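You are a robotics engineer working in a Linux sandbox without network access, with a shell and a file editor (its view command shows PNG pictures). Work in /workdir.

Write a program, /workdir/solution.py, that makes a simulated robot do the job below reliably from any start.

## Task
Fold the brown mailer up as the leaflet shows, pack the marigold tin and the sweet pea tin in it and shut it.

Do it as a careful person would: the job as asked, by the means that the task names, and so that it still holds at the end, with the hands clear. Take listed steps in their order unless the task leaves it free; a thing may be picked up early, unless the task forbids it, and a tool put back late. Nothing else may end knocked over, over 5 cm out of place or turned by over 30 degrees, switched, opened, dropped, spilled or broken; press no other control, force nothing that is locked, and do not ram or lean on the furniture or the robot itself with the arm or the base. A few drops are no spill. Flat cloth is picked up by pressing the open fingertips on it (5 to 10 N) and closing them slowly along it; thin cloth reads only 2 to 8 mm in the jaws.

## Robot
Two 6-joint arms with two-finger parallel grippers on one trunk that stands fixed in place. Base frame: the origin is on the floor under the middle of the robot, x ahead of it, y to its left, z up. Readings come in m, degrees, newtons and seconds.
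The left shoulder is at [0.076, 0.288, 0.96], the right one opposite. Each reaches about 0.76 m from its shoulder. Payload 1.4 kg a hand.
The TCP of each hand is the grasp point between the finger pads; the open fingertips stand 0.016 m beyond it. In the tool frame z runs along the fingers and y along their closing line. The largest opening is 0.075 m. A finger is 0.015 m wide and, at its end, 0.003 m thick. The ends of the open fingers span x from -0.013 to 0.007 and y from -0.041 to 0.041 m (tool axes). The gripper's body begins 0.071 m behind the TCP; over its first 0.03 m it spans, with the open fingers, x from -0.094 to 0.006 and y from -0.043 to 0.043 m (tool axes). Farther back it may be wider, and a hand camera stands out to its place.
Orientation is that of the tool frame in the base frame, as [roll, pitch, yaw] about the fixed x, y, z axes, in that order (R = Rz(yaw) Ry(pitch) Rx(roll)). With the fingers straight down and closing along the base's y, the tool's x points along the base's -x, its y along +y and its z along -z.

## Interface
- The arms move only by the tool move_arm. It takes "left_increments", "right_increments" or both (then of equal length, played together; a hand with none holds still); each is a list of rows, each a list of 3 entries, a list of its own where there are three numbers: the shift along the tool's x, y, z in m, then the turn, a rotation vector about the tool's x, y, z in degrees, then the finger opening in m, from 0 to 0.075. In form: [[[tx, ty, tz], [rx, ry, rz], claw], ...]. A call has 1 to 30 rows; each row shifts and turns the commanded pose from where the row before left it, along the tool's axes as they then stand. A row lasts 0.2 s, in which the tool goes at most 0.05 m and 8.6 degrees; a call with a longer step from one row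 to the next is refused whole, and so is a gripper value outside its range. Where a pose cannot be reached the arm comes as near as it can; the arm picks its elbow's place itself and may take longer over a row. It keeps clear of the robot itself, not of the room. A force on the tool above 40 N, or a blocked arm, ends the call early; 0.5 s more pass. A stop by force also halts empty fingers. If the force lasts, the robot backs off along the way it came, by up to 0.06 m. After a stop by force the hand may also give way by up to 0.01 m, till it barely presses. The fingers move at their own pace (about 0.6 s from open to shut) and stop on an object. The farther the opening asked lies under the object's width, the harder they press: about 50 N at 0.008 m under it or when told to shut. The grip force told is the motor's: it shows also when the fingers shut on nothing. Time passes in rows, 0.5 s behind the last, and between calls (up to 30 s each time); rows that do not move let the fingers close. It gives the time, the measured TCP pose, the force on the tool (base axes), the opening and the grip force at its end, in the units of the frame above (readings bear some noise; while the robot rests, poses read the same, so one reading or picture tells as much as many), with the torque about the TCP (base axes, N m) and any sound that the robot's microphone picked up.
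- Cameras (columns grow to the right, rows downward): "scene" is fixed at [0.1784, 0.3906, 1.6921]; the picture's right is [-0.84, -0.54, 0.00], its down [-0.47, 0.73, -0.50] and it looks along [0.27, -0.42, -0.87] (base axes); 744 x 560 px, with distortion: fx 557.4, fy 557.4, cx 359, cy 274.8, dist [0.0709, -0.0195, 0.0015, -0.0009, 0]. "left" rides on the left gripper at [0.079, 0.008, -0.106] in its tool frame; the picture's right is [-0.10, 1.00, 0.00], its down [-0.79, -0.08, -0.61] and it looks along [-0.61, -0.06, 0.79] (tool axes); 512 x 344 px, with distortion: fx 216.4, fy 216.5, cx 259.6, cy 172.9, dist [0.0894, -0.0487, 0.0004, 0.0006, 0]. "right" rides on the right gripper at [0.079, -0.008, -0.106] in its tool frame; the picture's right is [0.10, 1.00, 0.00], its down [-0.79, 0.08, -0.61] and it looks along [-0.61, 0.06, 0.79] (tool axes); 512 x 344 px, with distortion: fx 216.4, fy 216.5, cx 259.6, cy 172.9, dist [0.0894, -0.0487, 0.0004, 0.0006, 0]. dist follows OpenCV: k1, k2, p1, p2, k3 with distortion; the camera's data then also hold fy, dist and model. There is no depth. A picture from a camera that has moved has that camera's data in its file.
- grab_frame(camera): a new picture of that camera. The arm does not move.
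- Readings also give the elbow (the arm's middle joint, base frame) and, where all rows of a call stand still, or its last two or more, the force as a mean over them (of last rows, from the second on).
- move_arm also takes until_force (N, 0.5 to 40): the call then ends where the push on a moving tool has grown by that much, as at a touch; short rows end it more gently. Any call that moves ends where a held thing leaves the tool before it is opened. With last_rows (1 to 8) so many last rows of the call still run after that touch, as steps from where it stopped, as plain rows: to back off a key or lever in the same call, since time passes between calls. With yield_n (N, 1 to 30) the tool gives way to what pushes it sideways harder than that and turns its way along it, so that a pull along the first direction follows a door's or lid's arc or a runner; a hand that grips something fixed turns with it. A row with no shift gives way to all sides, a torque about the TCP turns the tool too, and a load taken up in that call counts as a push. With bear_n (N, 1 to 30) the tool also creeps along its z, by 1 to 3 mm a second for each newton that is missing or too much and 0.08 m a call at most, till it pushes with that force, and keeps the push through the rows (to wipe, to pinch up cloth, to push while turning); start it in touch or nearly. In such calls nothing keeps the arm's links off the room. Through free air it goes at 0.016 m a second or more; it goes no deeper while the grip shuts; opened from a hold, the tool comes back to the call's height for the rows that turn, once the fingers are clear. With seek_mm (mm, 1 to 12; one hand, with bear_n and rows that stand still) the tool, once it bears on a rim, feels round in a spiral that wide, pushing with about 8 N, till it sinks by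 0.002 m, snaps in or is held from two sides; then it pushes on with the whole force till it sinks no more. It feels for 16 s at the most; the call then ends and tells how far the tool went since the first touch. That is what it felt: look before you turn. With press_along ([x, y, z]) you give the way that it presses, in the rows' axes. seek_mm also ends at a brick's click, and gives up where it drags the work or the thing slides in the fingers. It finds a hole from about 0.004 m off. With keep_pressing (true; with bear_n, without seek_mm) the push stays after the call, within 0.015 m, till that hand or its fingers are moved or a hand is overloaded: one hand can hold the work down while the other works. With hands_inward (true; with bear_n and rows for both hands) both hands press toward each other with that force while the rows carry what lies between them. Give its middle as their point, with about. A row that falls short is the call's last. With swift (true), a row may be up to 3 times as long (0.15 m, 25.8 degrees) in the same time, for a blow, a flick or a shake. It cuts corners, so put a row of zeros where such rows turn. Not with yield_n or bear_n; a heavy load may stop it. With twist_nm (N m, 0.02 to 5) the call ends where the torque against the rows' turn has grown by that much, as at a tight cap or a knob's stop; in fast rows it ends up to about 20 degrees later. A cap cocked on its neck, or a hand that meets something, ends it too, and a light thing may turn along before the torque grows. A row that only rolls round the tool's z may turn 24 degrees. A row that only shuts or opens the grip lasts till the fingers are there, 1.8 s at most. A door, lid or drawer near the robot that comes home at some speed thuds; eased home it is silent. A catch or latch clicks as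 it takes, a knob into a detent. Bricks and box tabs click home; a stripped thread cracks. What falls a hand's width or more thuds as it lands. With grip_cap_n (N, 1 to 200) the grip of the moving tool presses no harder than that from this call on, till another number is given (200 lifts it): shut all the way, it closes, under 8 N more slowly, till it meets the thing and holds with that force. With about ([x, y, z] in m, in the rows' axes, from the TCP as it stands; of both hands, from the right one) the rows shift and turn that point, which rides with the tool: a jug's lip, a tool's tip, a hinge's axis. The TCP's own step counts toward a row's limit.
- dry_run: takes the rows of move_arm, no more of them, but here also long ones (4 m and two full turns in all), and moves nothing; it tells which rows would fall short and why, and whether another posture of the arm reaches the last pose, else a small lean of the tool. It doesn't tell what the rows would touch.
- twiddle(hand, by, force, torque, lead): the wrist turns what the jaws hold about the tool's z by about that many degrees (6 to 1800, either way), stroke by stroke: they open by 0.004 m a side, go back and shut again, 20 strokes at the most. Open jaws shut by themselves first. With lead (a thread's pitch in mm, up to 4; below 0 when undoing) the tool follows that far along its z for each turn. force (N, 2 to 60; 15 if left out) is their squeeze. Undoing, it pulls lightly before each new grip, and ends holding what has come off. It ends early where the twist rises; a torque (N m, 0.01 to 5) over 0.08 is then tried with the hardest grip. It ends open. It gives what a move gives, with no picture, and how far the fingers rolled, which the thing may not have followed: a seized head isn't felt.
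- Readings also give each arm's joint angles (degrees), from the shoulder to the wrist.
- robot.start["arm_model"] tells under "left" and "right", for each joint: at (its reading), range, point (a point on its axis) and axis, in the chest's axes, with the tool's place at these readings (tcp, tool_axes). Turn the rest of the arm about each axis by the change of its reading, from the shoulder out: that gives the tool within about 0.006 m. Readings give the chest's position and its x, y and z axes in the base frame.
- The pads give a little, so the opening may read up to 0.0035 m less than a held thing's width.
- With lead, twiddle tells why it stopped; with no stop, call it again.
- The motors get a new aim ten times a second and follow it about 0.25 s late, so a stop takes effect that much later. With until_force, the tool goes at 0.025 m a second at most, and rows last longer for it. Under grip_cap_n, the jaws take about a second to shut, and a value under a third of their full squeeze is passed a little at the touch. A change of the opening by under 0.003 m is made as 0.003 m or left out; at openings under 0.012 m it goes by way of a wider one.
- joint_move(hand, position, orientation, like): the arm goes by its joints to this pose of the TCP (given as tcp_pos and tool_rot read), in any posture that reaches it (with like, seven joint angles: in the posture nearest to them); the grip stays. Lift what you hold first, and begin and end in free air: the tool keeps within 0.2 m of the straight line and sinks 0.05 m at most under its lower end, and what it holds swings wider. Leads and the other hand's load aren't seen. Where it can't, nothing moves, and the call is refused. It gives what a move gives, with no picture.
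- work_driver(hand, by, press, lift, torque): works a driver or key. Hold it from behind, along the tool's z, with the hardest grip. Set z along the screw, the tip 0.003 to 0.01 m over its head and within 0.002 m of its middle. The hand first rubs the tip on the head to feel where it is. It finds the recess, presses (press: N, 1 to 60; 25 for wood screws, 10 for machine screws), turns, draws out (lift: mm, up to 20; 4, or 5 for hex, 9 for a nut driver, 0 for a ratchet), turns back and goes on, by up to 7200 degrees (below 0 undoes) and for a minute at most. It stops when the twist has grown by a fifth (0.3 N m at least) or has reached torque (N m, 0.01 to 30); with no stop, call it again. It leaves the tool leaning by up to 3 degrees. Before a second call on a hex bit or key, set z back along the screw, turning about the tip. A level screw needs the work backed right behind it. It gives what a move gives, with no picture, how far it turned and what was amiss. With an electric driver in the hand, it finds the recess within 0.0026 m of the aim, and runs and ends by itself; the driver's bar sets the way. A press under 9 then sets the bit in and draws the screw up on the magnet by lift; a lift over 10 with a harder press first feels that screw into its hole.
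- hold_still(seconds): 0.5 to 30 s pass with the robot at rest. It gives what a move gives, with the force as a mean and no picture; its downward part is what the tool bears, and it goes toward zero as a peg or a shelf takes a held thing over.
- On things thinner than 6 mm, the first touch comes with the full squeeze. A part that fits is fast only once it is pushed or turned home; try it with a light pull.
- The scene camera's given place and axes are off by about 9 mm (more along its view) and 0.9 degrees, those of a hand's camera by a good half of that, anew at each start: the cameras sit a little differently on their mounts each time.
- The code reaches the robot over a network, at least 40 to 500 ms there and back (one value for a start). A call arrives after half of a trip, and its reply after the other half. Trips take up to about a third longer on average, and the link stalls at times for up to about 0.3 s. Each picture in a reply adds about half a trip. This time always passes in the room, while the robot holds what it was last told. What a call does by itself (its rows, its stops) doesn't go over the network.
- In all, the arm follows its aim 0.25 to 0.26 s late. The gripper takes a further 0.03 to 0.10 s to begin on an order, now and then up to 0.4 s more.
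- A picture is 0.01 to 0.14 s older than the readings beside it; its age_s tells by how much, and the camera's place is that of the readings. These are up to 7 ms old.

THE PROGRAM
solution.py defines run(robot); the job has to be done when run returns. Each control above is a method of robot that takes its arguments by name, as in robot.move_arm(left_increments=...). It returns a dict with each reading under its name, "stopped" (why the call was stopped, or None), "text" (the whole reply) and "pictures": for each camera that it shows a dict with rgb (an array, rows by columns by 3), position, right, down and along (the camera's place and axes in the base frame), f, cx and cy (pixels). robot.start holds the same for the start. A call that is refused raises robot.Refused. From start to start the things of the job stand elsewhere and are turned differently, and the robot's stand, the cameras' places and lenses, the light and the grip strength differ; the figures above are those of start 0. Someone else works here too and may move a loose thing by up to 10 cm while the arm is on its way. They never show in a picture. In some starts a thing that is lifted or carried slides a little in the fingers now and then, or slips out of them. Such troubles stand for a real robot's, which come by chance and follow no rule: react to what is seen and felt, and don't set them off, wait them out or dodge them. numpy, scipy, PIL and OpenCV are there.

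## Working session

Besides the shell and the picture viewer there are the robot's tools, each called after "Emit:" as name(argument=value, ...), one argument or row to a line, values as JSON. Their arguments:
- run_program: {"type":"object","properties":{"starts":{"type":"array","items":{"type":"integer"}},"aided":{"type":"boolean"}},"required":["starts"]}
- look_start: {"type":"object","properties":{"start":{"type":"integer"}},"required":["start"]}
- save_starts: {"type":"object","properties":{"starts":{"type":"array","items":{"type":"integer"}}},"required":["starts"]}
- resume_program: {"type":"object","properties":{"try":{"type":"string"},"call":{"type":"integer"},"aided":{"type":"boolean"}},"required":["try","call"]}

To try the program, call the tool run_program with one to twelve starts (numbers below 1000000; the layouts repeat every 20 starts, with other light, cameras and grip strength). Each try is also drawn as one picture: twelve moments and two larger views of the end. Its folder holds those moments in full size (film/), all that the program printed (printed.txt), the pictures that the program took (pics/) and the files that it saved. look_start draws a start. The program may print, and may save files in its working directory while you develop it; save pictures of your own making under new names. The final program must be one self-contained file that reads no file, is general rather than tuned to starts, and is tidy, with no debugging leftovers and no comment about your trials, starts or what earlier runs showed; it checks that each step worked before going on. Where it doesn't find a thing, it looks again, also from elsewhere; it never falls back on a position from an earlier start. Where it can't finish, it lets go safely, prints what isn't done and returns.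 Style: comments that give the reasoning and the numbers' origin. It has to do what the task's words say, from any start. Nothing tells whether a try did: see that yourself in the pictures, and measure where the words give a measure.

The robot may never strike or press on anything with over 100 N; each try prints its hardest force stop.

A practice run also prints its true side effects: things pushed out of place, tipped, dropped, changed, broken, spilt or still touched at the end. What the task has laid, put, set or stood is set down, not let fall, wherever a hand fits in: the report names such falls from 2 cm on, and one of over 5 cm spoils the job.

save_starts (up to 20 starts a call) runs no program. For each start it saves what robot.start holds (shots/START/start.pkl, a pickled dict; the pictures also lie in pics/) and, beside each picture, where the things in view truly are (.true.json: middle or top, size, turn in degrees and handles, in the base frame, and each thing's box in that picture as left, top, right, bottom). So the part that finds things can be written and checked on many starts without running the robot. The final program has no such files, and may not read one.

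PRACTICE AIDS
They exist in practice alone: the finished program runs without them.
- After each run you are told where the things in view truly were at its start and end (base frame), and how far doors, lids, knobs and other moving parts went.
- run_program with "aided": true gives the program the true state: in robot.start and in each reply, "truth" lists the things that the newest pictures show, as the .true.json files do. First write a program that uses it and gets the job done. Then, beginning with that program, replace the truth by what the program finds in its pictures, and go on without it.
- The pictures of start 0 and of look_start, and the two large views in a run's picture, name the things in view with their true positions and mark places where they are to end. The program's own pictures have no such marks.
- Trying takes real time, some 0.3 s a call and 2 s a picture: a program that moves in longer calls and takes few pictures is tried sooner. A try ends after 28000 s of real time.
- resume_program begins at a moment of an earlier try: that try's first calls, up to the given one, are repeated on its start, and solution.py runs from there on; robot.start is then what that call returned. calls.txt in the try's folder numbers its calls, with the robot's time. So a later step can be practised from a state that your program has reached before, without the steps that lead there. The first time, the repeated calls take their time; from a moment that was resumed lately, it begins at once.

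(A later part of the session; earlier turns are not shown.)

```bash
cd /workdir; cat src/f_plan.py src/h_bench.py src/i_steps.py src/m_mover.py
```

```text
class Thing:
    """Something that stands on the table, as a block with rounded corners, whose sides may lean back."""

    def __init__(self, place, half, radius, height, lean=0):
        self.place, self.half, self.radius, self.height, self.lean = place, half, radius, height, lean

    def beside(self, points):
        local = (points[..., :2] - self.place[:2, 3]) @ self.place[:2, :2]
        out = abs(local) - self.half
        return np.linalg.norm(np.maximum(out, 0), axis=-1) + np.minimum(out.max(-1), 0) - self.radius

    def distance(self, points):
        up = points[..., 2] - TABLE
        return np.maximum(self.beside(points) + self.lean * up, up - self.height)


def room_among(things, poses, points):
    """For each pose, how far the points that ride on it stay from all things, up to 40 mm."""
    room, middle = np.full(len(poses), 40.0), (points.min(0) + points.max(0)) / 2
    for thing in things:
        size = np.linalg.norm(points - middle, axis=1).max()
        near = thing.distance(poses[:, :3, :3] @ middle + poses[:, :3, 3]) < size + 40
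        placed_points = points @ poses[near, :3, :3].transpose(0, 2, 1) + poses[near, None, :3, 3]
        room[near] = np.minimum(room[near], thing.distance(placed_points).min(1))
    return room


def arm_room(things, arm, poses, gap):
    """The same for a hand with its wrist and forearm."""
    balls = arm.chain.balls(poses)
    return np.min([room_among(things, poses, hand_points(gap, 3))] +
                  [(thing.distance(balls) - BALLS).min(1) for thing in things], 0)


class Key:
    """A moment of a stroke, in the box's frame: the middle between the fingertips and how the hand is swung
    about it, the opening, the force to exert, the fold angles by then, and whether the tips touch anything.
    A stroke that slides the box also says how far that has `moved` by then."""

    def __init__(self, point, swing=np.eye(3), gap=0, force=(0, 0, 0), angles=None, touching=True, moved=np.eye(4)):
        self.frame, self.gap, self.force = moved @ pose(point, swing), gap, vec(*force)
        self.angles, self.touching, self.moved = angles or {}, bool(touching), moved

    def in_the_way(self, points, T):
        """The points that the hand, at pose T, is not meant to touch: not those at its tips or between its jaws."""
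        if not self.touching:
            return points
        x, y, z = ((points - T[:3, 3]) @ T[:3, :3]).T
        at_tips = x ** 2 + (abs(y) - self.gap / 2) ** 2 + (z - 16) ** 2 < 17 ** 2
        return points[~(at_tips | (0 < self.gap < 15) & (abs(y) < 11) & (z > -60))]


def grasp(R, shift=(0, 0, 0)):
    """The tool's pose in a key's frame, set so that the lowest corner of the 10 x 5 mm tips is on its level."""
    return pose(shift + (5 * abs(R[2, 0]) + 2.3 * abs(R[2, 1])) * Z - 16 * R[:, 2], R)


def leanings(out, leans, cost=0.15, shifts=((0, 0, 0),)):
    """Grasps that close along `out`, each with its cost: the less it leans, the better."""
    least = min(map(np.linalg.norm, shifts))
    return [(grasp(jaws(out, 0, lean, spin), shift), cost * abs(lean) + 0.03 * (np.linalg.norm(shift) - least))
            for lean in leans for spin in (0, 180) for shift in shifts]


def pointings(tilts, shifts=((0, 0, 0),), cost=0.1):
    """Grasps for shut fingers that only press, and so may come from any side."""
    return [(grasp(jaws(turn(Z, way) @ X, tilt, 0, spin), shift), cost * tilt + 0.03 * np.linalg.norm(shift))
            for tilt in tilts for way in range(0, 360, 15 if tilt else 45) for spin in range(0, 360 if tilt else 45, 45)
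            for shift in shifts]


NO_GO = -99.0


def merit_of(slack, room):
    """Up to 12 degrees of slack in the joints and 12 mm of room count; under 1 and 3 it is not tried."""
    return np.where((slack >= 1) & (room >= 3), np.minimum(slack, 12) + np.minimum(room, 12) - 12, NO_GO)


class Stroke:
    """What a hand does in one go: named runs of keys, and the grasps that might do for them."""

    def __init__(self, grasps, **runs):
        self.grasps, self.costs = np.array([G for G, _ in grasps]), np.array([cost for _, cost in grasps])
        self.runs = runs
        self.keys = [key for run in runs.values() for key in run]
        self.checked = self.keys[:1] + [key for run in runs.values() for key in run[(len(run) - 1) % 3::3]]

    def among(self, angles):
        """Notes where the card stands at each key, given the folds that the stroke leaves alone."""
        cards, rims = ([apply(key.moved, card_points({**angles, **key.angles}, points)) for key in self.checked]
                       for points in (GRIDS, RIMS))
        self.raised = [points[points[:, 2] > 4] for points in cards]      # what lies flat counts as table
        self.rim = thinned(np.vstack(rims), 8)
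        return self

    def reach(self, arm, boxes, bench, usable, keys):
        """The slack and the room among other things, for each place of the box and each usable grasp."""
        slack, room = np.full((2, len(boxes), len(self.grasps)), NO_GO)
        place, which = np.nonzero(np.broadcast_to(usable, slack.shape))
        least, roll = np.full(len(place), 99.0), None
        for key in keys:
            poses = boxes[place] @ key.frame @ self.grasps[which]
            now, before, roll = arm.slack(poses, np.linalg.norm(key.force)), roll, arm.chain.rough(poses)[0][:, 5]
            if before is not None:
                now[abs(roll - before) > 150] = NO_GO       # the roll would jump from one end of its range to the other
            if key.touching and key.frame[2, 3] < 4:
                now[poses[:, 0, 3] < bench.edge + 15 + key.gap / 2] = NO_GO     # there is no table under the tips
            least = np.minimum(least, now)
            place, which, roll, least = (part[least >= 1] for part in (place, which, roll, least))
        slack[place, which], room[place, which] = least, 40
        for key in self.checked:
            around = arm_room(bench.things.values(), arm, boxes[place] @ key.frame @ self.grasps[which], key.gap)
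            room[place, which] = np.minimum(room[place, which], around - 6)     # their places are less sure
            place, which = (part[around >= 9] for part in (place, which))
        return slack, room

    def room(self, G, leeway, arm=None, box=None, busy=()):
        """How far a grasp keeps from table and card, and from `busy`: the card and the arm that the other hand moves.
        Card gives when it is grazed, so it may be allowed some leeway."""
        least, other, busy = 12, busy[2:], list(zip(busy, (leeway, 0)))
        if any(hand_clearance(self.keys[2].frame @ G, 0, points[::8]) + spare < 3 for points, spare in busy):    # a quick test
            return 0
        for key, own in zip(self.checked, self.raised):
            T = key.frame @ G
            balls, least = arm and arm.balls_in(box, T), min(least, apply(T, HAND_CORNERS[:-1])[:, 2].min())
            for points, spare in [(own, leeway)] + busy * key.touching:
                least = min(least, hand_clearance(T, key.gap, key.in_the_way(points, T)) + spare)
                if arm:
                    least = min(least, wrist_clearance(balls, points, spare) + spare)
                if least < 3:
                    return least
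            if other and key.touching:
                least = min(least, arms_apart((T[None], balls[None]), other))
        return least

    def chart(self, arms, boxes, bench):
        """For each arm, the merit of the best grasp at each of many places of the box."""
        card = np.array([self.room(G, bench.leeway) for G in self.grasps])
        found = [self.reach(arm, boxes, bench, card >= 3, self.checked) for arm in arms]
        return [(merit_of(slack, np.minimum(room, card)) - self.costs).max(1) for slack, room in found]

    def choose(self, arm, box, bench, busy=(), shy=0):
        """The best grasp at one place, with its merit. `shy` is a cost per mm for keeping toward the other arm."""
        (slack,), (room,) = self.reach(arm, box[None], bench, True, self.keys)
        toward = arm.chain.sense * (box @ self.keys[-1].frame @ self.grasps @ vec(0, 0, -120, 1))[:, 1]
        shyness = shy * (toward - toward.min())
        bound, best, chosen = merit_of(slack, room) - self.costs - shyness, NO_GO, (NO_GO, None)
        for k in np.argsort(-bound):
            if bound[k] <= best + 0.5:
                break
            merit = merit_of(slack[k], min(room[k], self.room(self.grasps[k], bench.leeway, arm, box, busy))) - self.costs[k]
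            if merit - shyness[k] > best:
                best, chosen = merit - shyness[k], (merit, self.grasps[k])
        return chosen

    def swept(self, arm, box, G):
        """All that the card passes through and all that the arm does, as points; then the arm's poses and balls."""
        poses = np.array([key.frame @ G for key in self.checked])
        balls = arm.balls_in(box, poses)
        hand = [arm_points(T, key.gap, own) for key, T, own in zip(self.checked, poses, balls)]
        return thinned(np.vstack(self.raised)), thinned(np.vstack(hand)), poses, balls


class Step:
    """A part of the job that is done with the box in one place: one hand's stroke, while the other may hold.
    If the box cannot be moved afterwards, the place has to suit the step that comes `then` as well."""

    def __init__(self, angles, stroke, hold=None, hands=("left", "right"), then=None):
        self.stroke, self.hold, self.hands, self.then = stroke.among(angles), hold and hold.among(angles), hands, then

    def chart(self, boxes, bench):
        """A quick rating of many places. The holding hand is only asked to be able to reach the floor."""
        arms, merits = [bench.arms[hand] for hand in self.hands], np.full(len(boxes), NO_GO)
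        free = bench.margin(boxes, self.stroke.rim) > 15
        ratings = self.stroke.chart(arms, boxes[free], bench)
        for arm, rating in zip(arms, ratings) if self.hold else ():
            far = np.linalg.norm(boxes[free, :2, 3] - arm.partner.chain.points[0, :2], axis=1)
            rating -= np.interp(far, (480, 620, 680), (0, 6, 99))
        merits[free] = np.max(ratings, 0)
        return np.minimum(merits, self.then.chart(boxes, bench)) if self.then else merits

    def plan(self, box, bench, margin=6):
        """(merit, grip for the stroke, grip for the holding hand) at one place, or None."""
        plans, following = [], self.then.plan(box, bench) if self.then else (np.inf,)
        if not following or bench.margin(box[None], self.stroke.rim)[0] <= margin:
            return None
        for arm in map(bench.arms.get, self.hands):
            tried = None
            for shy in (0, 0.04, 0.2):
                merit, G = self.stroke.choose(arm, box, bench, shy=shy)
                if G is None or np.array_equal(G, tried):
                    continue
                grip, tried = Grip(bench, arm, self.stroke, G), G
                if not self.hold:
                    plans.append((min(merit, following[0]), grip, None))
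                    break
                held, H = self.hold.choose(arm.partner, box, bench, self.stroke.swept(arm, box, G))
                if H is not None:
                    plans.append((min(merit, held + 6), grip, Grip(bench, arm.partner, self.hold, H)))
                if held > 0:
                    break
        return max(plans, key=lambda plan: plan[0], default=None)


class Grip:
    """A stroke as one arm plays it, with the grasp that was chosen."""

    def __init__(self, bench, arm, stroke, G):
        self.bench, self.arm, self.stroke = bench, arm, stroke
        self.chosen, self.G, self.pinching = G, G @ pose(-arm.extra * Z), False

    def poses(self, keys):
        return [self.bench.box @ key.frame @ self.G for key in keys]

    def stations(self, run):
        keys = self.stroke.runs[run]
        return zip(self.poses(keys), [self.bench.box[:3, :3] @ key.force for key in keys])

    def come(self):
        first = self.stroke.keys[0]
        self.bench.travel(self.arm, self.poses([first])[0], 0 if self.pinching else first.gap)

    def play(self, run, gap=None, step=7, swing=5, **options):
        """Plays a run, given by its name or as keys."""
        keys = self.stroke.runs[run] if isinstance(run, str) else run
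        gap = 0 if self.pinching else [key.gap for key in keys] if gap is None else gap
        self.arm.move(self.poses(keys), gap,
                      [self.bench.box[:3, :3] @ key.force for key in keys], step=step, swing=swing, **options)

    def pinch(self, run, force):
        """Shuts the jaws where a run ends. With a cap on their force they take about a second over it."""
        self.pinching = True
        self.play(self.stroke.runs[run][-1:], grip_cap_n=force)
        self.arm.read(self.arm.robot.hold_still(seconds=0.7))

    def take_hold(self):
        self.play("near", step=20, free=True)
        if "shut" in self.stroke.runs:
            self.pinch("shut", 20)
        else:
            self.play("press", step=3)

    def let_go(self):
        self.pinching = False
        self.play(self.stroke.runs["away"][:1], grip_cap_n=200)
        self.play("away", step=10)

    def insist(self, run, beyond=0, way=None):
        """Pushes on, along the force or another `way`, until the fingertips read as being at a run's last key,
        or so far `beyond` it. Returns by how much they still fall short."""
        key, more = self.stroke.runs[run][-1], 0
        way = unit(key.force) if way is None else way
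        lag = lambda: beyond + (key.frame - inverse(self.bench.box) @ self.arm.pose() @ inverse(self.G))[:3, 3] @ way
        for _ in range(4):
            if lag() < 1 or more > 14:
                break
            more = min(more + lag(), 15)
            self.arm.move(self.bench.box @ pose(more * way) @ key.frame @ self.G, key.gap,
                          self.bench.box[:3, :3] @ key.force, step=4)
        return lag()


class Bench:
    """The two arms and what is known of the table; moves the hands about without knocking anything."""

    def __init__(self, robot):
        self.robot = robot
        self.arms = {hand: Arm(robot, hand) for hand in ("left", "right")}
        self.arms["left"].partner, self.arms["right"].partner = self.arms["right"], self.arms["left"]
        self.box, self.angles = None, {}
        self.guesses = []       # what else the folds may be, after a step and before it has been looked at
        self.leeway = 0         # by how much plans may cut into their distance from the card
        self.things, self.edge = {}, 0      # whatever else stands on the table, and the x of its near edge

    def margin(self, boxes, card):
        """How far the card keeps from other things and from the robot, and its floor from the table's edge."""
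        nearest = lambda points: (boxes[:, 0, :3] @ points.T).min(1, initial=1e3) + boxes[:, 0, 3]
        return np.min([room_among(self.things.values(), boxes, card), nearest(corners("floor")) - self.edge,
< truncated lines 280-294 >
...s = np.vstack([apply(T, arm.load) for T in poses]), arm.chain.balls(poses)
            return min(arm_room(self.things.values(), arm, poses, gap).min(), cdist(load, points).min(initial=99),
                       *(thing.distance(load).min(initial=99) for thing in self.things.values()), arms_apart((poses, balls), other),
                       *(min(hand_clearance(T, gap, points), apply(T, HAND_CORNERS)[:, 2].min() - TABLE,
                             wrist_clearance(own, points, TABLE)) for T, own in zip(poses, balls)))

        return room

    def travel(self, arm, T, gap=None):
        """Through free air, straight by the joints or by the shortest detour over the table that keeps clear."""
        opening = arm.opening if gap is None else gap
        room, first, last = self.room_for(arm, arm.gap if len(arm.load) else opening), arm.aim, arm.posture(T)
        ends = np.array([arm.goal(), T])
        need, spare = min(20, room(ends) - 3), min(0, arm.slack(ends).min()) - 1
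        clear = lambda poses: arm.slack(poses).min() > spare and room(poses) > need
        lifts = [vec(0, -a, b, c, 0, 0) for a in (0, 12, 24, 36) for b, c in ((0, 0), (-15, 15), (15, 0))]
        bound = lambda q: np.clip(q, *(arm.chain.limits + [3, -3]).T)
        rest = arm.posture(self.rest_pose(arm))
        ways = [[first, bound(first + a), *via, bound(last + b), last] for a in lifts for b in lifts for via in ([], [rest])]
        ways.sort(key=lambda way: abs(np.diff(way, axis=0) * vec(1, 1, 1, 0.5, 0.5, 0.2)).sum())
        known = {}
        for way in ways:
            legs = [(a, b) for a, b in zip(way, way[1:]) if abs(a - b).max() > 0.01]
            for a, b in legs:
                key = (a.tobytes(), b.tobytes())
                known[key] = known[key] if key in known else clear(np.array(arm.between(a, b)))
                if not known[key]:
                    break
            else:
                arm.move([P for a, b in legs for P in arm.between(a, b)] + [T], opening, step=45, swing=8, free=True)
                return arm.make_sure()
        raise NoWay(f"there is no free way for the {arm.hand} hand")

    def withdraw(self, arm):
        """Backs a hand out of whatever it was doing, along its fingers or else upward."""
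        T, room = arm.pose(), self.room_for(arm, arm.gap)
        if room(T[None]) > 12 and not arm.push.any():
            return
        with suppress(Trouble):
            arm.move(T, min(arm.gap + 12 * (arm.gap > 0.8), 75), grip_cap_n=200)
        ways = [nudge(T, np.r_[75 * unit(way), 0, 0, 0]) for way in (-T[:3, 2], Z - T[:3, 2], Z, Z + X - T[:3, 2])]
        for away in sorted(ways, key=lambda away: arm.slack(away[None])[0] < 0):
            with suppress(Trouble):
                return arm.move(away, step=8)

    def park(self, arm):
        if np.linalg.norm(difference(arm.goal(), self.rest_pose(arm))) > 5:
            self.travel(arm, self.rest_pose(arm))


def floor_hold(spots):
    return hold_stroke(vec(0, 0, 0), [(u, v, 0) for u, v in spots])


def prise_step(name, angles):
    return Step(angles, prise_stroke(name))


def wall_step(name, angles):
    stroke, clear = (front_stroke(), (5, 18)) if name == "front" else (back_stroke(), (-24, -36))
    return Step(angles, stroke, floor_hold(product((-35, 0, 35), clear)))


def side_hold(side):
    return floor_hold((-side_of(side) * u, v) for u in (20, 45, 65) for v in (-15, 15))


def ear_step(name, angles):
    return Step(angles, ear_stroke(name, angles), side_hold(name))


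def square_step(name, angles):
    return Step(angles, square_stroke(name, angles))


def flap_step(side, angles):
    return Step(angles, flap_stroke(side), side_hold(side))


def roll_step(side, angles):
    return Step(angles, roll_stroke(side, angles), side_hold(side))


def home_step(side, angles):
    return Step(angles, home_stroke(side))


def wing_step(side, angles):
    return Step(angles, wing_stroke(side, angles), floor_hold((-side_of(side) * u, v) for u in (0, 25, 50) for v in (-25, 0)))


def straighten_step(angles):
    """For when the lid has folded in place of the back wall. From 24 degrees the other way it springs back to flat."""
    return Step(angles, tuck_stroke(angles, (58, -24, 8), (48, -8, 5)), floor_hold(product((-35, 0, 35), (-24, -36))))


def tuck_step(angles):
    """The tuck must not go beyond 105 degrees: it is its spring against the front wall that keeps the lid shut.
    The lid is bent back meanwhile, which spares the wrist a wide swing and leaves room for packing."""
    return Step(angles, tuck_stroke(angles, (90, -62, 105), (90, -29, 58)), wall_carry([np.eye(4)], sides=True))


class Packing(Step):
    """Sets a tin down in the box. The hand must lean alike when it picks it up, for the tin to stay level."""

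    def __init__(self, angles, name, spot, bench):
        self.angles, self.name, grasps, tin = angles, name, [], bench.things[name]
        self.arm = min(bench.arms.values(), key=lambda arm: np.linalg.norm(arm.chain.points[0] - tin.place[:3, 3]))
        for lean in range(-27, 28, 9):
            pick = pick_stroke(tin, bench.box, all_round(tin_grasp(lean)))
            merit = merit_of(*pick.reach(self.arm, bench.box[None], self.without_tin(bench), True, pick.keys)).max()
            grasps += all_round(tin_grasp(lean), 12 * (1 - cos(lean)) + np.clip(6 - merit, 0, 30), 15)
        super().__init__(angles, tin_stroke(vec(*spot, CARD), grasps, 60, 66), hands=[self.arm.hand])

    def without_tin(self, bench):
        around = copy(bench)
        around.things = {name: thing for name, thing in bench.things.items() if name not in (self.name, "board")}
        return around

    def pick(self, put, box, bench):
        """The merit and the grasp for taking the tin, given the grip that is to put it down."""
        stroke = pick_stroke(bench.things[self.name], box, all_round(put.chosen)).among(self.angles)
        return stroke.choose(self.arm, box, self.without_tin(bench))

    def plan(self, box, bench, margin=6):
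        plan = super().plan(box, bench, margin)
        merit = self.pick(plan[1], box, bench)[0] if plan else NO_GO
        return (min(plan[0], merit + 3), *plan[1:]) if merit > NO_GO / 2 else None


def lower_step(angles):
    return Step(angles, lower_stroke(angles), then=lid_step({**angles, "lid": 26}))


def lid_step(angles):
    return Step(angles, lid_stroke(angles), stop_stroke())


PLACES = np.array(list(product(range(225, 560, 25), range(-30, 451, 30), range(-180, 180, 15))), float)
BOXES = np.array([placed(*place) for place in PLACES])
# Where a hand may press the blank, as long as the wall that the spot hangs on lies flat.
DRAG_SPOTS = [(None, 115, 0), (None, 50, -35), ("front", 105, -75), ("back", 105, 75), ("back", 50, 130), ("back", 50, 190)]
MOVE_COST = 7       # so much merit is given up rather than move the box
GOOD_ENOUGH = 1.5   # some 7 degrees of slack and 7 mm of room


def turned_near(place, other):
    """The same place, with its yaw counted so that it is within half a turn of the other's."""
    return place - 360 * np.round((place - other)[..., 2:] / 360) * Z


def haul(place, other):
    """How far apart two places of the box are; a degree counts as 3 mm."""
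    return np.linalg.norm((turned_near(place, other) - other) * [1, 1, 3], axis=-1)


def arc(place, other):
    """The box's poses on the even curve from one place to another, on which it turns about a fixed pole."""
    *chord, swing = turned_near(other, place) - place
    parts = np.linspace(0, 1, int(haul(place, other) / 14) + 2)[1:]
    lengths = parts * np.sinc(parts * swing / 360) / np.sinc(swing / 360)
    shifts = lengths[:, None] * (turn(Z, (parts - 1) * swing / 2) @ vec(*chord, 0))
    return pose(vec(*place[:2], TABLE) + shifts, turn(Z, place[2] + parts * swing))


class Mover(Surveyor):
    """The arms cannot point back at their shoulders, so the box has to be turned and shifted to suit each step."""

    def __init__(self, robot):
        super().__init__(robot)
        self.charts = {}
        self.tried = defaultdict(list)      # for each task, where the box lay at each attempt

    def outlook(self, tasks):
        """What each place is worth for these tasks to come, if the box is moved whenever that pays."""
        worth = np.zeros(len(PLACES))
        for task in reversed(tasks):
            if task.name not in self.charts:
                self.charts[task.name] = task.step(task.before).chart(BOXES, self)
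            worth += self.charts[task.name] - self.charts[task.name].max()
            worth = np.maximum(worth - worth.max(), -MOVE_COST)
        return worth

    def way_to(self, goal):
        """The first leg of a free way for the box, which may go round one corner; None if there is no such way."""
        now, card = placement(self.box), thinned(card_points(self.angles, RIMS), 8)
        margin = min(15, self.margin(self.box[None], card)[0] - 2)
        corners = PLACES[self.margin(BOXES, card) > 15]
        for corner in [goal, *corners[np.argsort(haul(corners, now) + haul(corners, goal))[:600]]]:
            if haul(now, corner) > 5 and self.margin(np.vstack([arc(now, corner), arc(corner, goal)]), card).min() > margin:
                return list(inverse(self.box) @ arc(now, corner))
        return None

    def best_place(self, step, chart, later):
        worth = chart - chart.max() + self.outlook(later) - haul(PLACES, placement(self.box)) / 150
        for arm in self.arms.values() if self.angles.get("back", 0) < 70 else ():      # it takes both hands to fetch it back
            worth -= np.interp(cdist(PLACES[:, :2], arm.chain.points[:1, :2])[:, 0], (620, 760), (0, 8))
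        for _ in range(25):
            k = worth.argmax()
            if chart[k] <= NO_GO / 2:
                break
            plan = step.plan(BOXES[k], self)
            if plan and plan[0] > chart[k] - 4 and self.way_to(PLACES[k]):
                return PLACES[k], plan[0]
            worth[haul(PLACES, PLACES[k]) < 50] -= 3       # its neighbours are likely to fail alike
            worth[k] = -np.inf
        raise NoWay("there is no place for the box where the arms can work on it")

    def arrange(self, task, later):
        """Where no plan keeps well clear of the card, one that grazes it has to do."""
        for self.leeway in (0, 5):
            with suppress(NoWay):
                return self.bring_to_hand(task, later)
        self.leeway = 12
        return self.bring_to_hand(task, later)

    def bring_to_hand(self, task, later):
        """Returns the grips for a task, once the box lies where it can be done, and not where it has failed twice."""
        goal, promised = None, np.inf
        shunned = lambda places: sum(8 * (haul(places, place) < 70) for place in self.tried[task.name][1:])
        for slides in range(10):
            step, now = task.step(self.angles), placement(self.box)
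            margin = min(6, self.margin(self.box[None], card_points(self.angles, RIMS))[0] - 5)       # no worse than it lies
            chart, plan = step.chart(BOXES, self) - shunned(PLACES), step.plan(self.box, self, margin)
            arrived = goal is not None and haul(now, goal) < 25
            if plan and (arrived or plan[0] - shunned(now) > min(chart.max() - MOVE_COST, GOOD_ENOUGH, promised - 3) - slides / 2):
                return plan[1:]
            try:
                if goal is None or arrived:
                    goal, promised = self.best_place(step, chart, later)
                self.slide_toward(goal)
            except NoWay:
                if plan:
                    return plan[1:]
                raise
        raise Trouble("the box does not get to its place")

    def drag_steps(self, way):
        """Two fingertips of one hand only skid when they try to turn the blank; so each hand takes a spot of its own.
        These are the steps for the three handiest pairs of spots. The hand with the shorter way only presses lightly,
        as the card under it brakes the turn."""
        spots = [vec(side * u, v, 0) for side in (-1, 1) for wall, u, v in DRAG_SPOTS if self.angles.get(wall, 0) < 5]
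        lie = np.array([apply(T, spots) for T in (self.box, self.box @ way[-1])])
        far = [np.linalg.norm(lie[..., :2] - handy, axis=-1).max(0) ** 2 for handy in ((380, 330), (380, -330))]
        pairs = sorted((left + right, k, m) for (k, left), (m, right) in product(*map(enumerate, far))
                       if np.linalg.norm(spots[k] - spots[m]) > 190)
        lengths = np.linalg.norm(lie[1] - lie[0], axis=1) + 1
        drag = lambda own, other: drag_stroke(way, spots[own], 3 + 12 * lengths[own] / max(lengths[own], lengths[other]))
        return [Step(self.angles, drag(k, m), drag(m, k), ["left"]) for _, k, m in pairs[:3]]

    def slide_steps(self, way):
        if self.angles.get("front", 0) > 60:
            return [Step(self.angles, wall_carry(way, len(self.locked) > 10))]
        if self.angles.get("back", 0) > 70:
            return [Step(self.angles, tuck_carry(way, self.angles)), *self.drag_steps(way)]
        return self.drag_steps(way)

    def fetch_steps(self):
        """A flat blank that lies too far out for both hands is drawn toward the middle by one, and may turn as it likes."""
        now = placement(self.box)
        if self.angles.get("back", 0) < 30 and abs(now[1]) > 250:
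            for x in (0, -40, 40):
                way = arc(now, now + (x, -100 * np.sign(now[1]), 0))
                if self.margin(way[-1:], FLAT)[0] > 10:
                    way = list(inverse(self.box) @ way)
                    yield way, Step(self.angles, drag_stroke(way, 35 * Y))

    def slide_toward(self, goal):
        """Slides the box as far along its way as the hands can in one go."""
        way = self.way_to(goal) or []
        ways = [way[:count] for count in range(len(way), 0, -max(1, len(way) // 8))]
        choices = chain(((way, step) for way in ways for step in self.slide_steps(way)), self.fetch_steps())
        for way, step in choices:
            plan = step.plan(self.box, self, -20)
            if plan:
                break
        else:
            raise NoWay("no hand can slide the box")
        _, grip, mate = plan
        self.begin(grip, mate).take_hold()
        self.trail = [self.box] + [self.box @ T for T in way]
        if mate:
            grip.arm.move_together(zip(grip.stations("slide"), mate.stations("slide")))
            mate.let_go()
        else:
            grip.play("slide", step=20)
        grip.let_go()
        self.box = self.box @ way[-1]
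        self.inspect()

    def begin(self, grip, holder=None):
        """Brings the hands to their strokes; each checks with its own camera where the box is before it goes down."""
        self.park(grip.arm if holder else grip.arm.partner)
        if holder:
            holder.come()
            self.aim_at_box(holder.arm)
            holder.take_hold()
        grip.come()
        self.aim_at_box(grip.arm)
        return grip
```

```bash
cd /workdir; cat src/g_strokes.py
```

```text
FRONT, BACK = -Y, Y
# The flaps that are prised off the table: a point of the free edge, the way out over it, and how far off the crease is.
PRISED = {"left inner": ((-193, 0), -X, 50.3), "right inner": ((193, 0), X, 50.3),
          "front": ((25, -105.4), FRONT, 51.9), "tuck": ((0, 257), BACK, 47.2)}
HOOKED = 55     # a side flap whose two upper creases add up to more than this has been rolled over before


def side_of(name):
    return 1 if name.startswith("right") else -1


def tilted(out, tilt):
    return turn(np.cross(Z, out), tilt)


def blend(table, count):
    """Rows of numbers filled in evenly, `count` steps from each given row to the next."""
    table = np.array(table, float)
    return [row for a, b in zip(table, table[1:]) for row in np.linspace(a, b, count + 1)[1:]]


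def prise_key(name, notches, reach, tilt, height=CARD, press=0, **more):
    """The jaws so many notches wider than a flap, the outer tip `reach` beyond its edge, then tilted about the inner tip."""
    edge, out, length = PRISED[name]
    gap, swing = length + notches * NOTCH, tilted(out, tilt)
    pivot = vec(*edge, height) + (reach - gap - FINGER) * out
    return Key(pivot + swing @ out * (gap / 2 + FINGER), swing, gap, -press * Z, **more)


def prise_roll(name, notches):
    return [prise_key(name, notches, 0, -angle, press=16, angles={name: angle}) for angle in (5, 21, 37)]


def prise_stroke(name):
    """Starts a flap that lies flat. One fingertip presses the card at the crease, the other stands on the table
    and is shut against the flap's edge; then the hand rolls about the crease and friction carries the edge up.
    From 37 degrees the flap sinks back to about 13. The hand lands 3 degrees tilted, as the outer tip stands lower."""
    key, up = partial(prise_key, name, 7), dict(angles={name: 14})
    return Stroke(leanings(PRISED[name][1], range(-24, 25, 6), 0.3), above=[key(7, 3, 45, touching=False)],
                  near=[key(7, 3, 10)], land=[key(7, 3, press=22)], roll=prise_roll(name, 0),
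                  away=[key(19, -37, press=4, **up), key(19, -37, 12, **up), key(19, -18, 50, **up)])


def hold_stroke(spot, shifts):
    """Shut fingertips press the floor on the table, hard enough for some 7 N of friction."""
    above = [Key(spot + 75 * Z, touching=False)]
    return Stroke(pointings(range(0, 56, 11), shifts), above=above, near=[Key(spot + 10 * Z)],
                  press=[Key(spot), Key(spot + CARD * Z, force=-12 * Z)], away=[Key(spot + 10 * Z)] + above)


def wedge_runs(edge, out):
    """Shut fingers, laid low, slide under an edge that has been prised up."""
    key = lambda reach, height, **more: Key(edge + reach * out + (height + 2.4) * Z, tilted(out, WEDGE), **more)
    return dict(above=[key(16, 45, touching=False)], near=[key(12, 8), key(7, 0.5)], under=[key(-5, 0.5)])


def wall_key(name, out, along, radius, angle, tilt, pushing=True, **others):
    """A fingertip on the outer face of the front or back wall."""
    angles = {name: angle, **others}
    point, way = on_panel(name, angles, along, out[1] * (53.5 + radius), FINGER)
    # The crease takes about 50 N mm to start and twice that when folded right over; past 140 degrees
    # the flat ears meet the side flaps and have to be bent back as well.
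    torque = 45 + 0.35 * angle + 7.5 * max(angle - 138, 0)
    return Key(point, tilted(out, tilt), force=pushing * way * torque / radius, angles=angles)


def overfold_runs(name, out, along, radius, others=lambda angle: {}):
    """Card springs back by up to 66 degrees, so a wall that is to stand has to go to about 150."""
    key = lambda angle, pushing: wall_key(name, out, along, np.interp(angle, (72, 125), (radius, 41)), angle, 50, pushing,
                                          **others(angle))
    stands = {name: 91, **others(91), **{f'{side} {name} ear': -30 for side in ('left', 'right')}}
    back = [key(a, False) for a in np.linspace(155, 70, 9)]
    for left in back[-3:]:
        left.angles = stands
    clear = vec(along, 0, 0) + 90 * out
    return dict(over=[key(a, True) for a in np.linspace(72, 165, 13)], back=back,
                away=[Key(clear + h * Z, tilted(out, 50), angles=stands, touching=False) for h in (40, 70)])


def front_stroke():
    along = 25      # beside the notch
    rise = [wall_key("front", FRONT, along, *row) for row in blend([(47, 5, WEDGE), (46, 35, WEDGE), (42, 65, 50)], 4)]
    return Stroke(leanings(FRONT, range(-30, 31, 10)), **wedge_runs(vec(along, -105.4, 0), FRONT), rise=rise,
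                  **overfold_runs("front", FRONT, along, 40))


def back_stroke():
    """The back wall has no free edge. So the fingertip lifts the tuck's edge, and slides down under lid and
    wall as these get steep enough to make room for the hand. It slides in a zigzag, which turns most of its friction
    sideways: dragging straight down, that would hold the wall down and fold the lid instead."""
    rise, sways = [], [0] * 5 + [15, -15] * 7 + [0]
    path = blend([(252, 0, 0, 12), (250, 16, 15, 15), (200, 24, 22, 12), (155, 46, 21, 12), (89, 66, 8, 12)], 5)
    for u, (v, back, lid, tuck) in zip(sways, path):
        angles = dict(back=back, lid=lid, tuck=tuck)
        point, way = on_panel("tuck" if v > 209.8 else "lid" if v > 105.4 else "back", angles, u, v, FINGER)
        rise.append(Key(point, tilted(BACK, WEDGE), force=way * (60 + 0.35 * back) / (v - 53.5), angles=angles))
    # In the end the lid comes to lie on the hand that holds the floor, and gives a little there.
    lid = lambda angle: dict(lid=np.clip(132 - angle, -33, 6), tuck=np.clip(140 - angle, -14, 11))
    return Stroke(leanings(BACK, range(-30, 31, 10)), **wedge_runs(vec(0, 257, 0), BACK), rise=rise,
                  **overfold_runs("back", BACK, 0, 35, lid))


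def ear_stroke(name, angles):
    """A fingertip sweeps the ear round its upright crease, and so far on that it springs back to square.

    It pushes low down, leans away from the ear and keeps the fingers' flare from its top edge: a push higher up would tip
    the wall in and jam the ear on the side flap. Behind, the hand has to come in under the lid's wing, and turns along
    to bring its wide side past it.
    """
    side, wall = side_of(name), -1 if "front" in name else 1

    def key(radius, angle, now, torque=0, height=None, **more):
        turned = max(angle, 0)
        height = np.interp(angle, (-40, 0, 70, 150), (20, 8, 16, 22)) if height is None else height
        point, way = on_panel(name, {**angles, name: angle}, side * (83.4 + radius), wall * (53.5 + height), 5)
        heading, tilt = (17 - 0.43 * turned, 42 + 0.08 * turned) if wall > 0 else (0.3 * turned - 35, 33)
        swing = turn(Z, side * heading) @ tilted(side * X, tilt)
        return Key(point, swing, force=way * torque / radius, angles={name: now}, **more)

    rest = angles.get(name, 0)
    flare_away = [(grasp(jaws(turn(Z, -side * spin) @ (side * Y))), abs(spin - 30) / 10) for spin in (15, 30, 45)]
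    return Stroke(leanings(side * X, range(-10, 11, 5), 0.2) if wall > 0 else flare_away,
                  above=[key(42, rest - 22, rest, height=72, touching=False)],
                  near=[key(40, rest - 22, rest, touching=False)],
                  over=[key(38, a, a + 10, 15 + 0.15 * a) for a in np.linspace(rest, 168, 15)],
                  back=[key(38, a, max(a + 10, 85)) for a in np.linspace(153, 55, 7)],
                  away=[key(55, 50, 85, height=h, touching=False) for h in (30, 75)])


def square_stroke(name, angles):
    """Folding the ears tips their wall outward, and they then stand too high for a side flap to roll over them.
    So the jaws take one of them by its faces, and turn it with the wall till it stands on the floor."""
    out, now = FRONT if name == "front" else BACK, min(angles[name], 88)

    def key(angle, height=28, gap=CARD, press=0, **more):
        swing = tilted(out, 90 - angle)
        return Key(53.5 * out + swing @ (height * Z - 27 * out), swing, gap, -press * Z, {name: min(angle, 90)}, **more)

    return Stroke(leanings(X, range(-56, 57, 8), 0.1, [(-84, 0, 0), (84, 0, 0)]),
                  above=[key(now, 75, 30, touching=False)], near=[key(now, gap=30)], shut=[key(now)],
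                  right=[key(angle, press=3) for angle in np.linspace(now, 95, 5)[1:]],
                  away=[key(90, height, 30, touching=height < 50) for height in (28, 75)])


def side_angles(side, outer, top, inner):
    """Once a side flap is upright, it holds the ears square, and they hold the front and back wall."""
    held = dict.fromkeys(("front", "back", f"{side} front ear", f"{side} back ear"), 90) if outer >= 90 else {}
    return {**held, f"{side} outer": min(outer, 90), f"{side} top": top, f"{side} inner": inner}


def flap_key(side, radius, outer, top, inner, tilt, gap=0, off=0, **more):
    """The inner fingertip on the side flap's last panel, or `off` it."""
    out, angles = side_of(side) * X, side_angles(side, outer, top, inner)
    point, way = on_panel(f"{side} inner", {**angles, f"{side} outer": outer}, out[0] * (142.7 + radius), 0, 1.2 + off)
    swing, force = tilted(out, tilt), (off == 0) * way * (35 + 0.25 * inner) / radius
    return Key(point + swing @ out * (gap + FINGER) / 2, swing, gap, force, angles, **more)


def side_grasps(side):
    return leanings(side_of(side) * X, range(-48, 49, 6), 0.1, [(0, v, 0) for v in (-20, -10, 0, 10, 20)])


def flap_stroke(side):
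    """Raises the side flap until the outer wall stands against the ears. Let go, it sinks back to about 50 degrees."""
    out, sunk = side_of(side) * X, (50, 14, 14)
    rise = blend([(45, 0, 0, 12, WEDGE), (44, 25, 6, 17, WEDGE), (42, 60, 16, 26, 45), (38, 95, 30, 30, 30)], 5)
    return Stroke(side_grasps(side), **wedge_runs(193 * out, out), rise=[flap_key(side, *row) for row in rise],
                  back=[flap_key(side, *row, off=2) for row in blend([rise[-1], (35, *sunk, 35)], 5)],
                  away=[flap_key(side, r, *sunk, 35, off=25, touching=False) for r in (35, 60)])


def roll_stroke(side, angles):
    """The inner of two open fingers rolls the flap over the ears. The jaws come down astride the wall, which takes
    the inner wall down. Shut lightly and slid down the wall, they drag its tabs into the floor's slots.

    A flap that has been rolled before and has sprung out again stays hooked. Then the outer finger raises the wall.
    """
    out, (outer, top, inner) = side_of(side) * X, (angles[f"{side} {part}"] for part in ("outer", "top", "inner"))

    def astride(height, gap, top, inner, down=0):
        """The outer finger lies along the wall's outer face, at u = 86.5."""
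        return Key((86.5 - gap / 2) * out + height * Z, gap=gap, force=-down * Z, angles=side_angles(side, 90, top, inner))

    def propping(outer, tilt, gap, hook, back=0, **more):
        """The outer fingertip on the outer wall, or drawn `back` from it."""
        swing, folds = tilted(out, tilt), side_angles(side, outer, hook / 2, hook / 2)
        point, way = on_panel(f"{side} outer", folds, out[0] * 126, 0, 1.2 + (back > 0) * 6)
        return Key(point + swing @ (back * Z - (gap + FINGER) / 2 * out), swing, gap, (back == 0) * 2 * way, folds, **more)

    if top + inner < HOOKED:
        now = min(outer, 88), top, inner
        over = blend([(27, *now, 30), (27, 92, 28, 24, 20), (27, 92, 48, 42, 5), (28, 92, 58, 52, 0)], 5)
        first = dict(above=[flap_key(side, 70, *now, 30, 46, 25, touching=False)],
                     near=[flap_key(side, 27, *now, 30, 46, 18, touching=False)], over=[flap_key(side, *row, 46) for row in over])
    else:
        now, hook = min(outer, 88), partial(max, top + inner)
        over = blend([(now, WEDGE, 75, hook(0)), (90, WEDGE, 75, hook(0)), (90, 48, 50, hook(62)), (90, 28, 42, hook(82)),
                      (90, 8, 39, hook(106))], 4)
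        first = dict(above=[propping(now, WEDGE, 75, hook(0), 55, touching=False)],
                     near=[propping(now, WEDGE, 75, hook(0), 1)], over=[propping(*row) for row in over])
    done = side_angles(side, 90, 90, 90)
    return Stroke(side_grasps(side), **first,
                  down=[astride(32, 40, 66, 62, 2), astride(15, 37, 74, 70, 2)],
                  shut=[astride(h, gap, 94 - 0.55 * gap, 94.5 - 0.65 * gap) for h, gap in ((15, 27), (24, 17), (27, 7))],
                  home=[astride(h, 6.5, 90, 90, down) for h, down in ((25, 10), (21, 14))],
                  away=[Key(83.3 * out + h * Z, gap=30, angles=done, touching=h < 50) for h in (22, 75)])


def home_stroke(side):
    """Shut fingertips, set with their width across a side wall, press on its top."""
    key = lambda height, **more: Key(vec(83.3 * side_of(side), 0, 53.5 + height), **more)
    return Stroke(leanings(BACK, range(-24, 25, 8), 0.3, [(0, v, 0) for v in (-20, -10, 0)]), above=[key(50, touching=False)],
                  near=[key(8)], press=[key(1), key(0, force=-18 * Z)], away=[key(8), key(50, touching=False)])


def wing_stroke(side, angles):
    """The front one of two open fingers sweeps the wing round, low down so that the lid does not fold instead.
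    Then the other finger is behind the lid, and the jaws fold the wing right over."""
    name, sign, lid = f"{side} wing", side_of(side), angles["lid"]

    def key(fold, radius, gap, give=0, height=44, off=0, **more):
        folds = {"back": 90, "lid": lid + give, name: fold}
        point, way = on_panel(name, folds, sign * (78 + radius), 105.4 + height, 1.5 + off)
        force = (off == 0 and fold < 135) * way * (35 + 0.2 * fold) / radius
        return Key(point + (gap + FINGER) / 2 * BACK, gap=gap, force=force, angles=folds, **more)

    rest = angles.get(name, 0)
    give = np.interp(rest, (0, 35), (24, 14))      # the lid yields by some 25 degrees before a fresh crease does
    sweep = blend([(rest, 28, 48, 0, 36), (max(rest, 35), 31, 50, give, 40), (max(rest, 65), 32, 52, give - 2, 45),
                   (100, 31, 52, give / 3, 46), (125, 29, 44, 0, 44)], 3)
    shut = [key(fold, 28, gap) for fold, gap in ((140, 22), (160, 12), (172, 6))]
    away = [Key(vec(sign * u, 40, w), gap=70, angles={name: 95}, touching=u < 120) for u, w in ((62, 92), (100, 105), (135, 135))]
    above, near = (key(rest, 28, 48, 0, 36, 18, touching=False) for _ in range(2))
    above.frame[:3, 3] += 40 * sign * X + 30 * Z
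    return Stroke(leanings(BACK, [sign * lean for lean in range(-80, -49, 5)], 0), above=[above], near=[near],
                  sweep=[key(*row) for row in sweep], shut=shut, away=away)


def tuck_stroke(angles, bent, rest):
    """The jaws take the tuck by its faces. That lets them set the folds of back wall, lid and tuck all at once:
    first to `bent`, then to about where these will spring back to."""
    def key(back, lid, tuck, radius=31, gap=CARD, **more):
        folds = dict(back=back, lid=lid, tuck=tuck)
        T = panel_poses(folds)["tuck"]
        return Key(apply(T, (0, 209.8 + radius, CARD / 2)), T[:3, :3] @ turn(X, -90), gap, angles=folds, **more)

    now = angles["back"], angles["lid"], angles["tuck"]
    return Stroke(leanings(Y, range(-60, 61, 10), 0.05, [(u, 0, 0) for u in (-40, 0, 40)]),
                  above=[key(*now, 80, gap=55, touching=False)], near=[key(*now, gap=55)], shut=[key(*now)],
                  bend=[key(*row) for row in blend([now, bent], 10)], back=[key(*row) for row in blend([bent, rest], 5)],
                  away=[key(*rest, r, gap=40, touching=r < 50) for r in (31, 80)])


def tin_stroke(spot, grasps, opening, lift):
    """Down to a tin's place and up again, with the fingertips at half its height."""
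    key = lambda height: Key(spot + (TIN_HEIGHT / 2 + height) * Z, gap=opening, touching=False)
    return Stroke(grasps, above=[key(lift)], near=[key(30), key(8)], down=[key(0)], away=[key(0), key(30), key(lift)])


def tin_grasp(lean):
    """The pads' middles, 6 mm behind the tips, lie on the tin's axis."""
    R = jaws(Y, 0, lean)
    return grasp(R, 6 * R[:, 2] * [1, 1, 0])


def all_round(G, cost=0, pitch=10):
    return [(pose(0 * Z, turn(Z, way)) @ G, cost) for way in range(0, 360, pitch)]


def pick_stroke(tin, box, grasps):
    return tin_stroke(apply(inverse(box), tin.place[:3, 3] + (tin.height - TIN_HEIGHT) * Z), grasps, 75, 50)


def tuck_key(lid, tuck, spare=6, off=0, **more):
    """The front finger on the tuck's outer face, or `off` it; the hand so tilted that the other is `spare` over the lid."""
    folds, gap, radius = dict(back=90, lid=lid, tuck=tuck), 40, 33
    point, way = on_panel("tuck", folds, 0, 209.8 + radius, 1 + off)
    swing = tilted(FRONT, np.degrees(np.arcsin((radius * sin(tuck) + spare) / gap)) + lid - 90)
    push = (off == 0) * np.clip(0.045 * (tuck - 55), 0, 2.6)
    # Past a right angle that push tends to open the lid, which the other finger, 55 mm from the hinge, has to make up for.
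    down = (tuck > 90) * max(45 - push * (radius + 104.4 * cos(tuck)), 0) / 55
    return Key(point + swing @ BACK * gap / 2, swing, gap, push * way + down * on_panel("lid", folds, 0, 0)[1], folds, **more)


def lower_stroke(angles):
    """Folds the lid half down, so that it springs back to about 25 degrees and leaves room for a hand behind it."""
    def key(lid, tuck, off=0, **more):
        point = on_panel("tuck", dict(back=90, lid=lid, tuck=tuck), 0, 209.8 + 34, FINGER + off)[0]
        return Key(point, tilted(FRONT, 0.3 * (lid + tuck) - 14), angles=dict(lid=lid, tuck=tuck), **more)

    lid, tuck = angles["lid"], angles["tuck"]
    return Stroke(leanings(FRONT, range(-40, 41, 10), 0.1), above=[key(lid, tuck, 40, touching=False)],
                  near=[key(lid, tuck, 12, touching=False)], draw=[key(*row) for row in blend([(lid, tuck), (58, tuck + 12)], 10)],
                  away=[key(a, tuck, off) for a, off in ((50, 2), (38, 2), (25, 4), (25, 45))])


def lid_stroke(angles):
    """The front one of two open fingers bends the tuck in while the other keeps the lid from rising. Once the tuck
    is inside, the front finger rises over the wall and lets it go, and the finger on top presses the lid home.

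    At first the lid has to give way faster than the tuck, or the fingertip would slip toward the crease. The tuck's
    edge clears the front wall from a bend of 102 degrees on; 130 is aimed at, as each mm of play costs two.
    """
    def on_top(lid, tilt, gap, down, off=0, **more):
        folds, swing = dict(back=90, lid=lid, tuck=min(180 - lid, 105)), tilted(FRONT, tilt)
        return Key(on_panel("lid", folds, 0, 160, off)[0] + swing @ FRONT * gap / 2, swing, gap, -down * Z, folds, **more)

    lid, tuck = angles["lid"], angles["tuck"]
    low = min(lid + 22, 53)
    draw = blend([(lid, tuck, 6), (low, tuck + 13, 5), (low + 2, max(tuck + 20, 85), 3), (low + 3, 130, 1), (72, 130, 1)], 4)
    return Stroke(leanings(FRONT, range(-40, 41, 10), 0.1), above=[tuck_key(lid, tuck, off=40, touching=False)],
                  near=[tuck_key(lid, tuck, off=12, touching=False)], draw=[tuck_key(*row) for row in draw],
                  press=[on_top(72, 12, 46, 1.5), on_top(72, 3, 66, 1.5), on_top(82, 1, 66, 3), on_top(91, 0, 66, 6)],
                  away=[on_top(90, 0, 66, 0, off, touching=off < 50) for off in (0, 10, 60)])


def stop_stroke():
    """Shut fingertips stand against the back wall, so that the box cannot slide away from a push on the tuck."""
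    key = lambda off, height, **more: Key(vec(0, 54.3 + off, height), **more)
    clear = [key(15, 35, touching=False), key(30, 70, touching=False)]
    return Stroke(pointings(range(11, 67, 11)), above=clear[1:], near=clear[:1], press=[key(1.5, 38)], away=clear)


def carry_stroke(way, grasps, point, swing=np.eye(3)):
    """The jaws take standing card by its faces, and slide the box along `way`, its poses in its present frame."""
    key = lambda height, moved=np.eye(4), gap=CARD, **more: Key(point + height * swing[:, 2], swing, gap, moved=moved, **more)
    return Stroke(grasps, above=[key(55, gap=40, touching=False)], near=[key(0, gap=40)], shut=[key(0)],
                  slide=[key(3, T) for T in way[:-1]] + [key(0, way[-1])],
                  away=[key(height, way[-1], gap=30, touching=height == 0) for height in (0, 55)])


def wall_carry(way, sides):
    """By the front wall, or by a finished side wall. With a way that goes nowhere the jaws just hold the box."""
    grasps = leanings(FRONT, range(-50, 51, 10), 0.1, [(u, -54, 0) for u in (-45, -25, 25, 45)])
    grasps += leanings(X, range(-50, 51, 10), 0.1, [(u, v, 0) for u in (-83, 83) for v in (-25, 0)]) * sides
    return carry_stroke(way, grasps, 27 * Z)


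def tuck_carry(way, angles):
    """By the tuck, while the lid stands up. The empty box is so light that the creases below hardly give."""
    T = panel_poses(angles)["tuck"]
    grasps = leanings(Y, range(-50, 51, 10), 0.1, [(u, 0, 0) for u in (-30, 0, 30)])
    return carry_stroke(way, grasps, apply(T, (0, 232, CARD / 2)), T[:3, :3] @ turn(X, -90))


def drag_stroke(way, spot, press=12):
    """Shut fingertips press the flat blank at a spot, and draw that along `way`, the blank's poses in its present frame.
    The hand does not turn along. The card's friction on the table is some 0.45 of the press."""
    key = lambda height, moved=np.eye(4), **more: Key(spot + height * Z, moved[:3, :3].T, moved=moved, **more)
    moves = np.diff([apply(T, spot) for T in [np.eye(4), *way]], axis=0)
    slide = [key(CARD, T, force=press * (0.45 * move / max(np.linalg.norm(move), 2) - Z)) for T, move in zip(way, moves)]
    return Stroke(pointings((0, 12, 24)), above=[key(60, touching=False)], near=[key(10)], press=[key(CARD, force=-press * Z)],
                  slide=slide, away=[key(h, way[-1]) for h in (CARD, 10, 60)])
```

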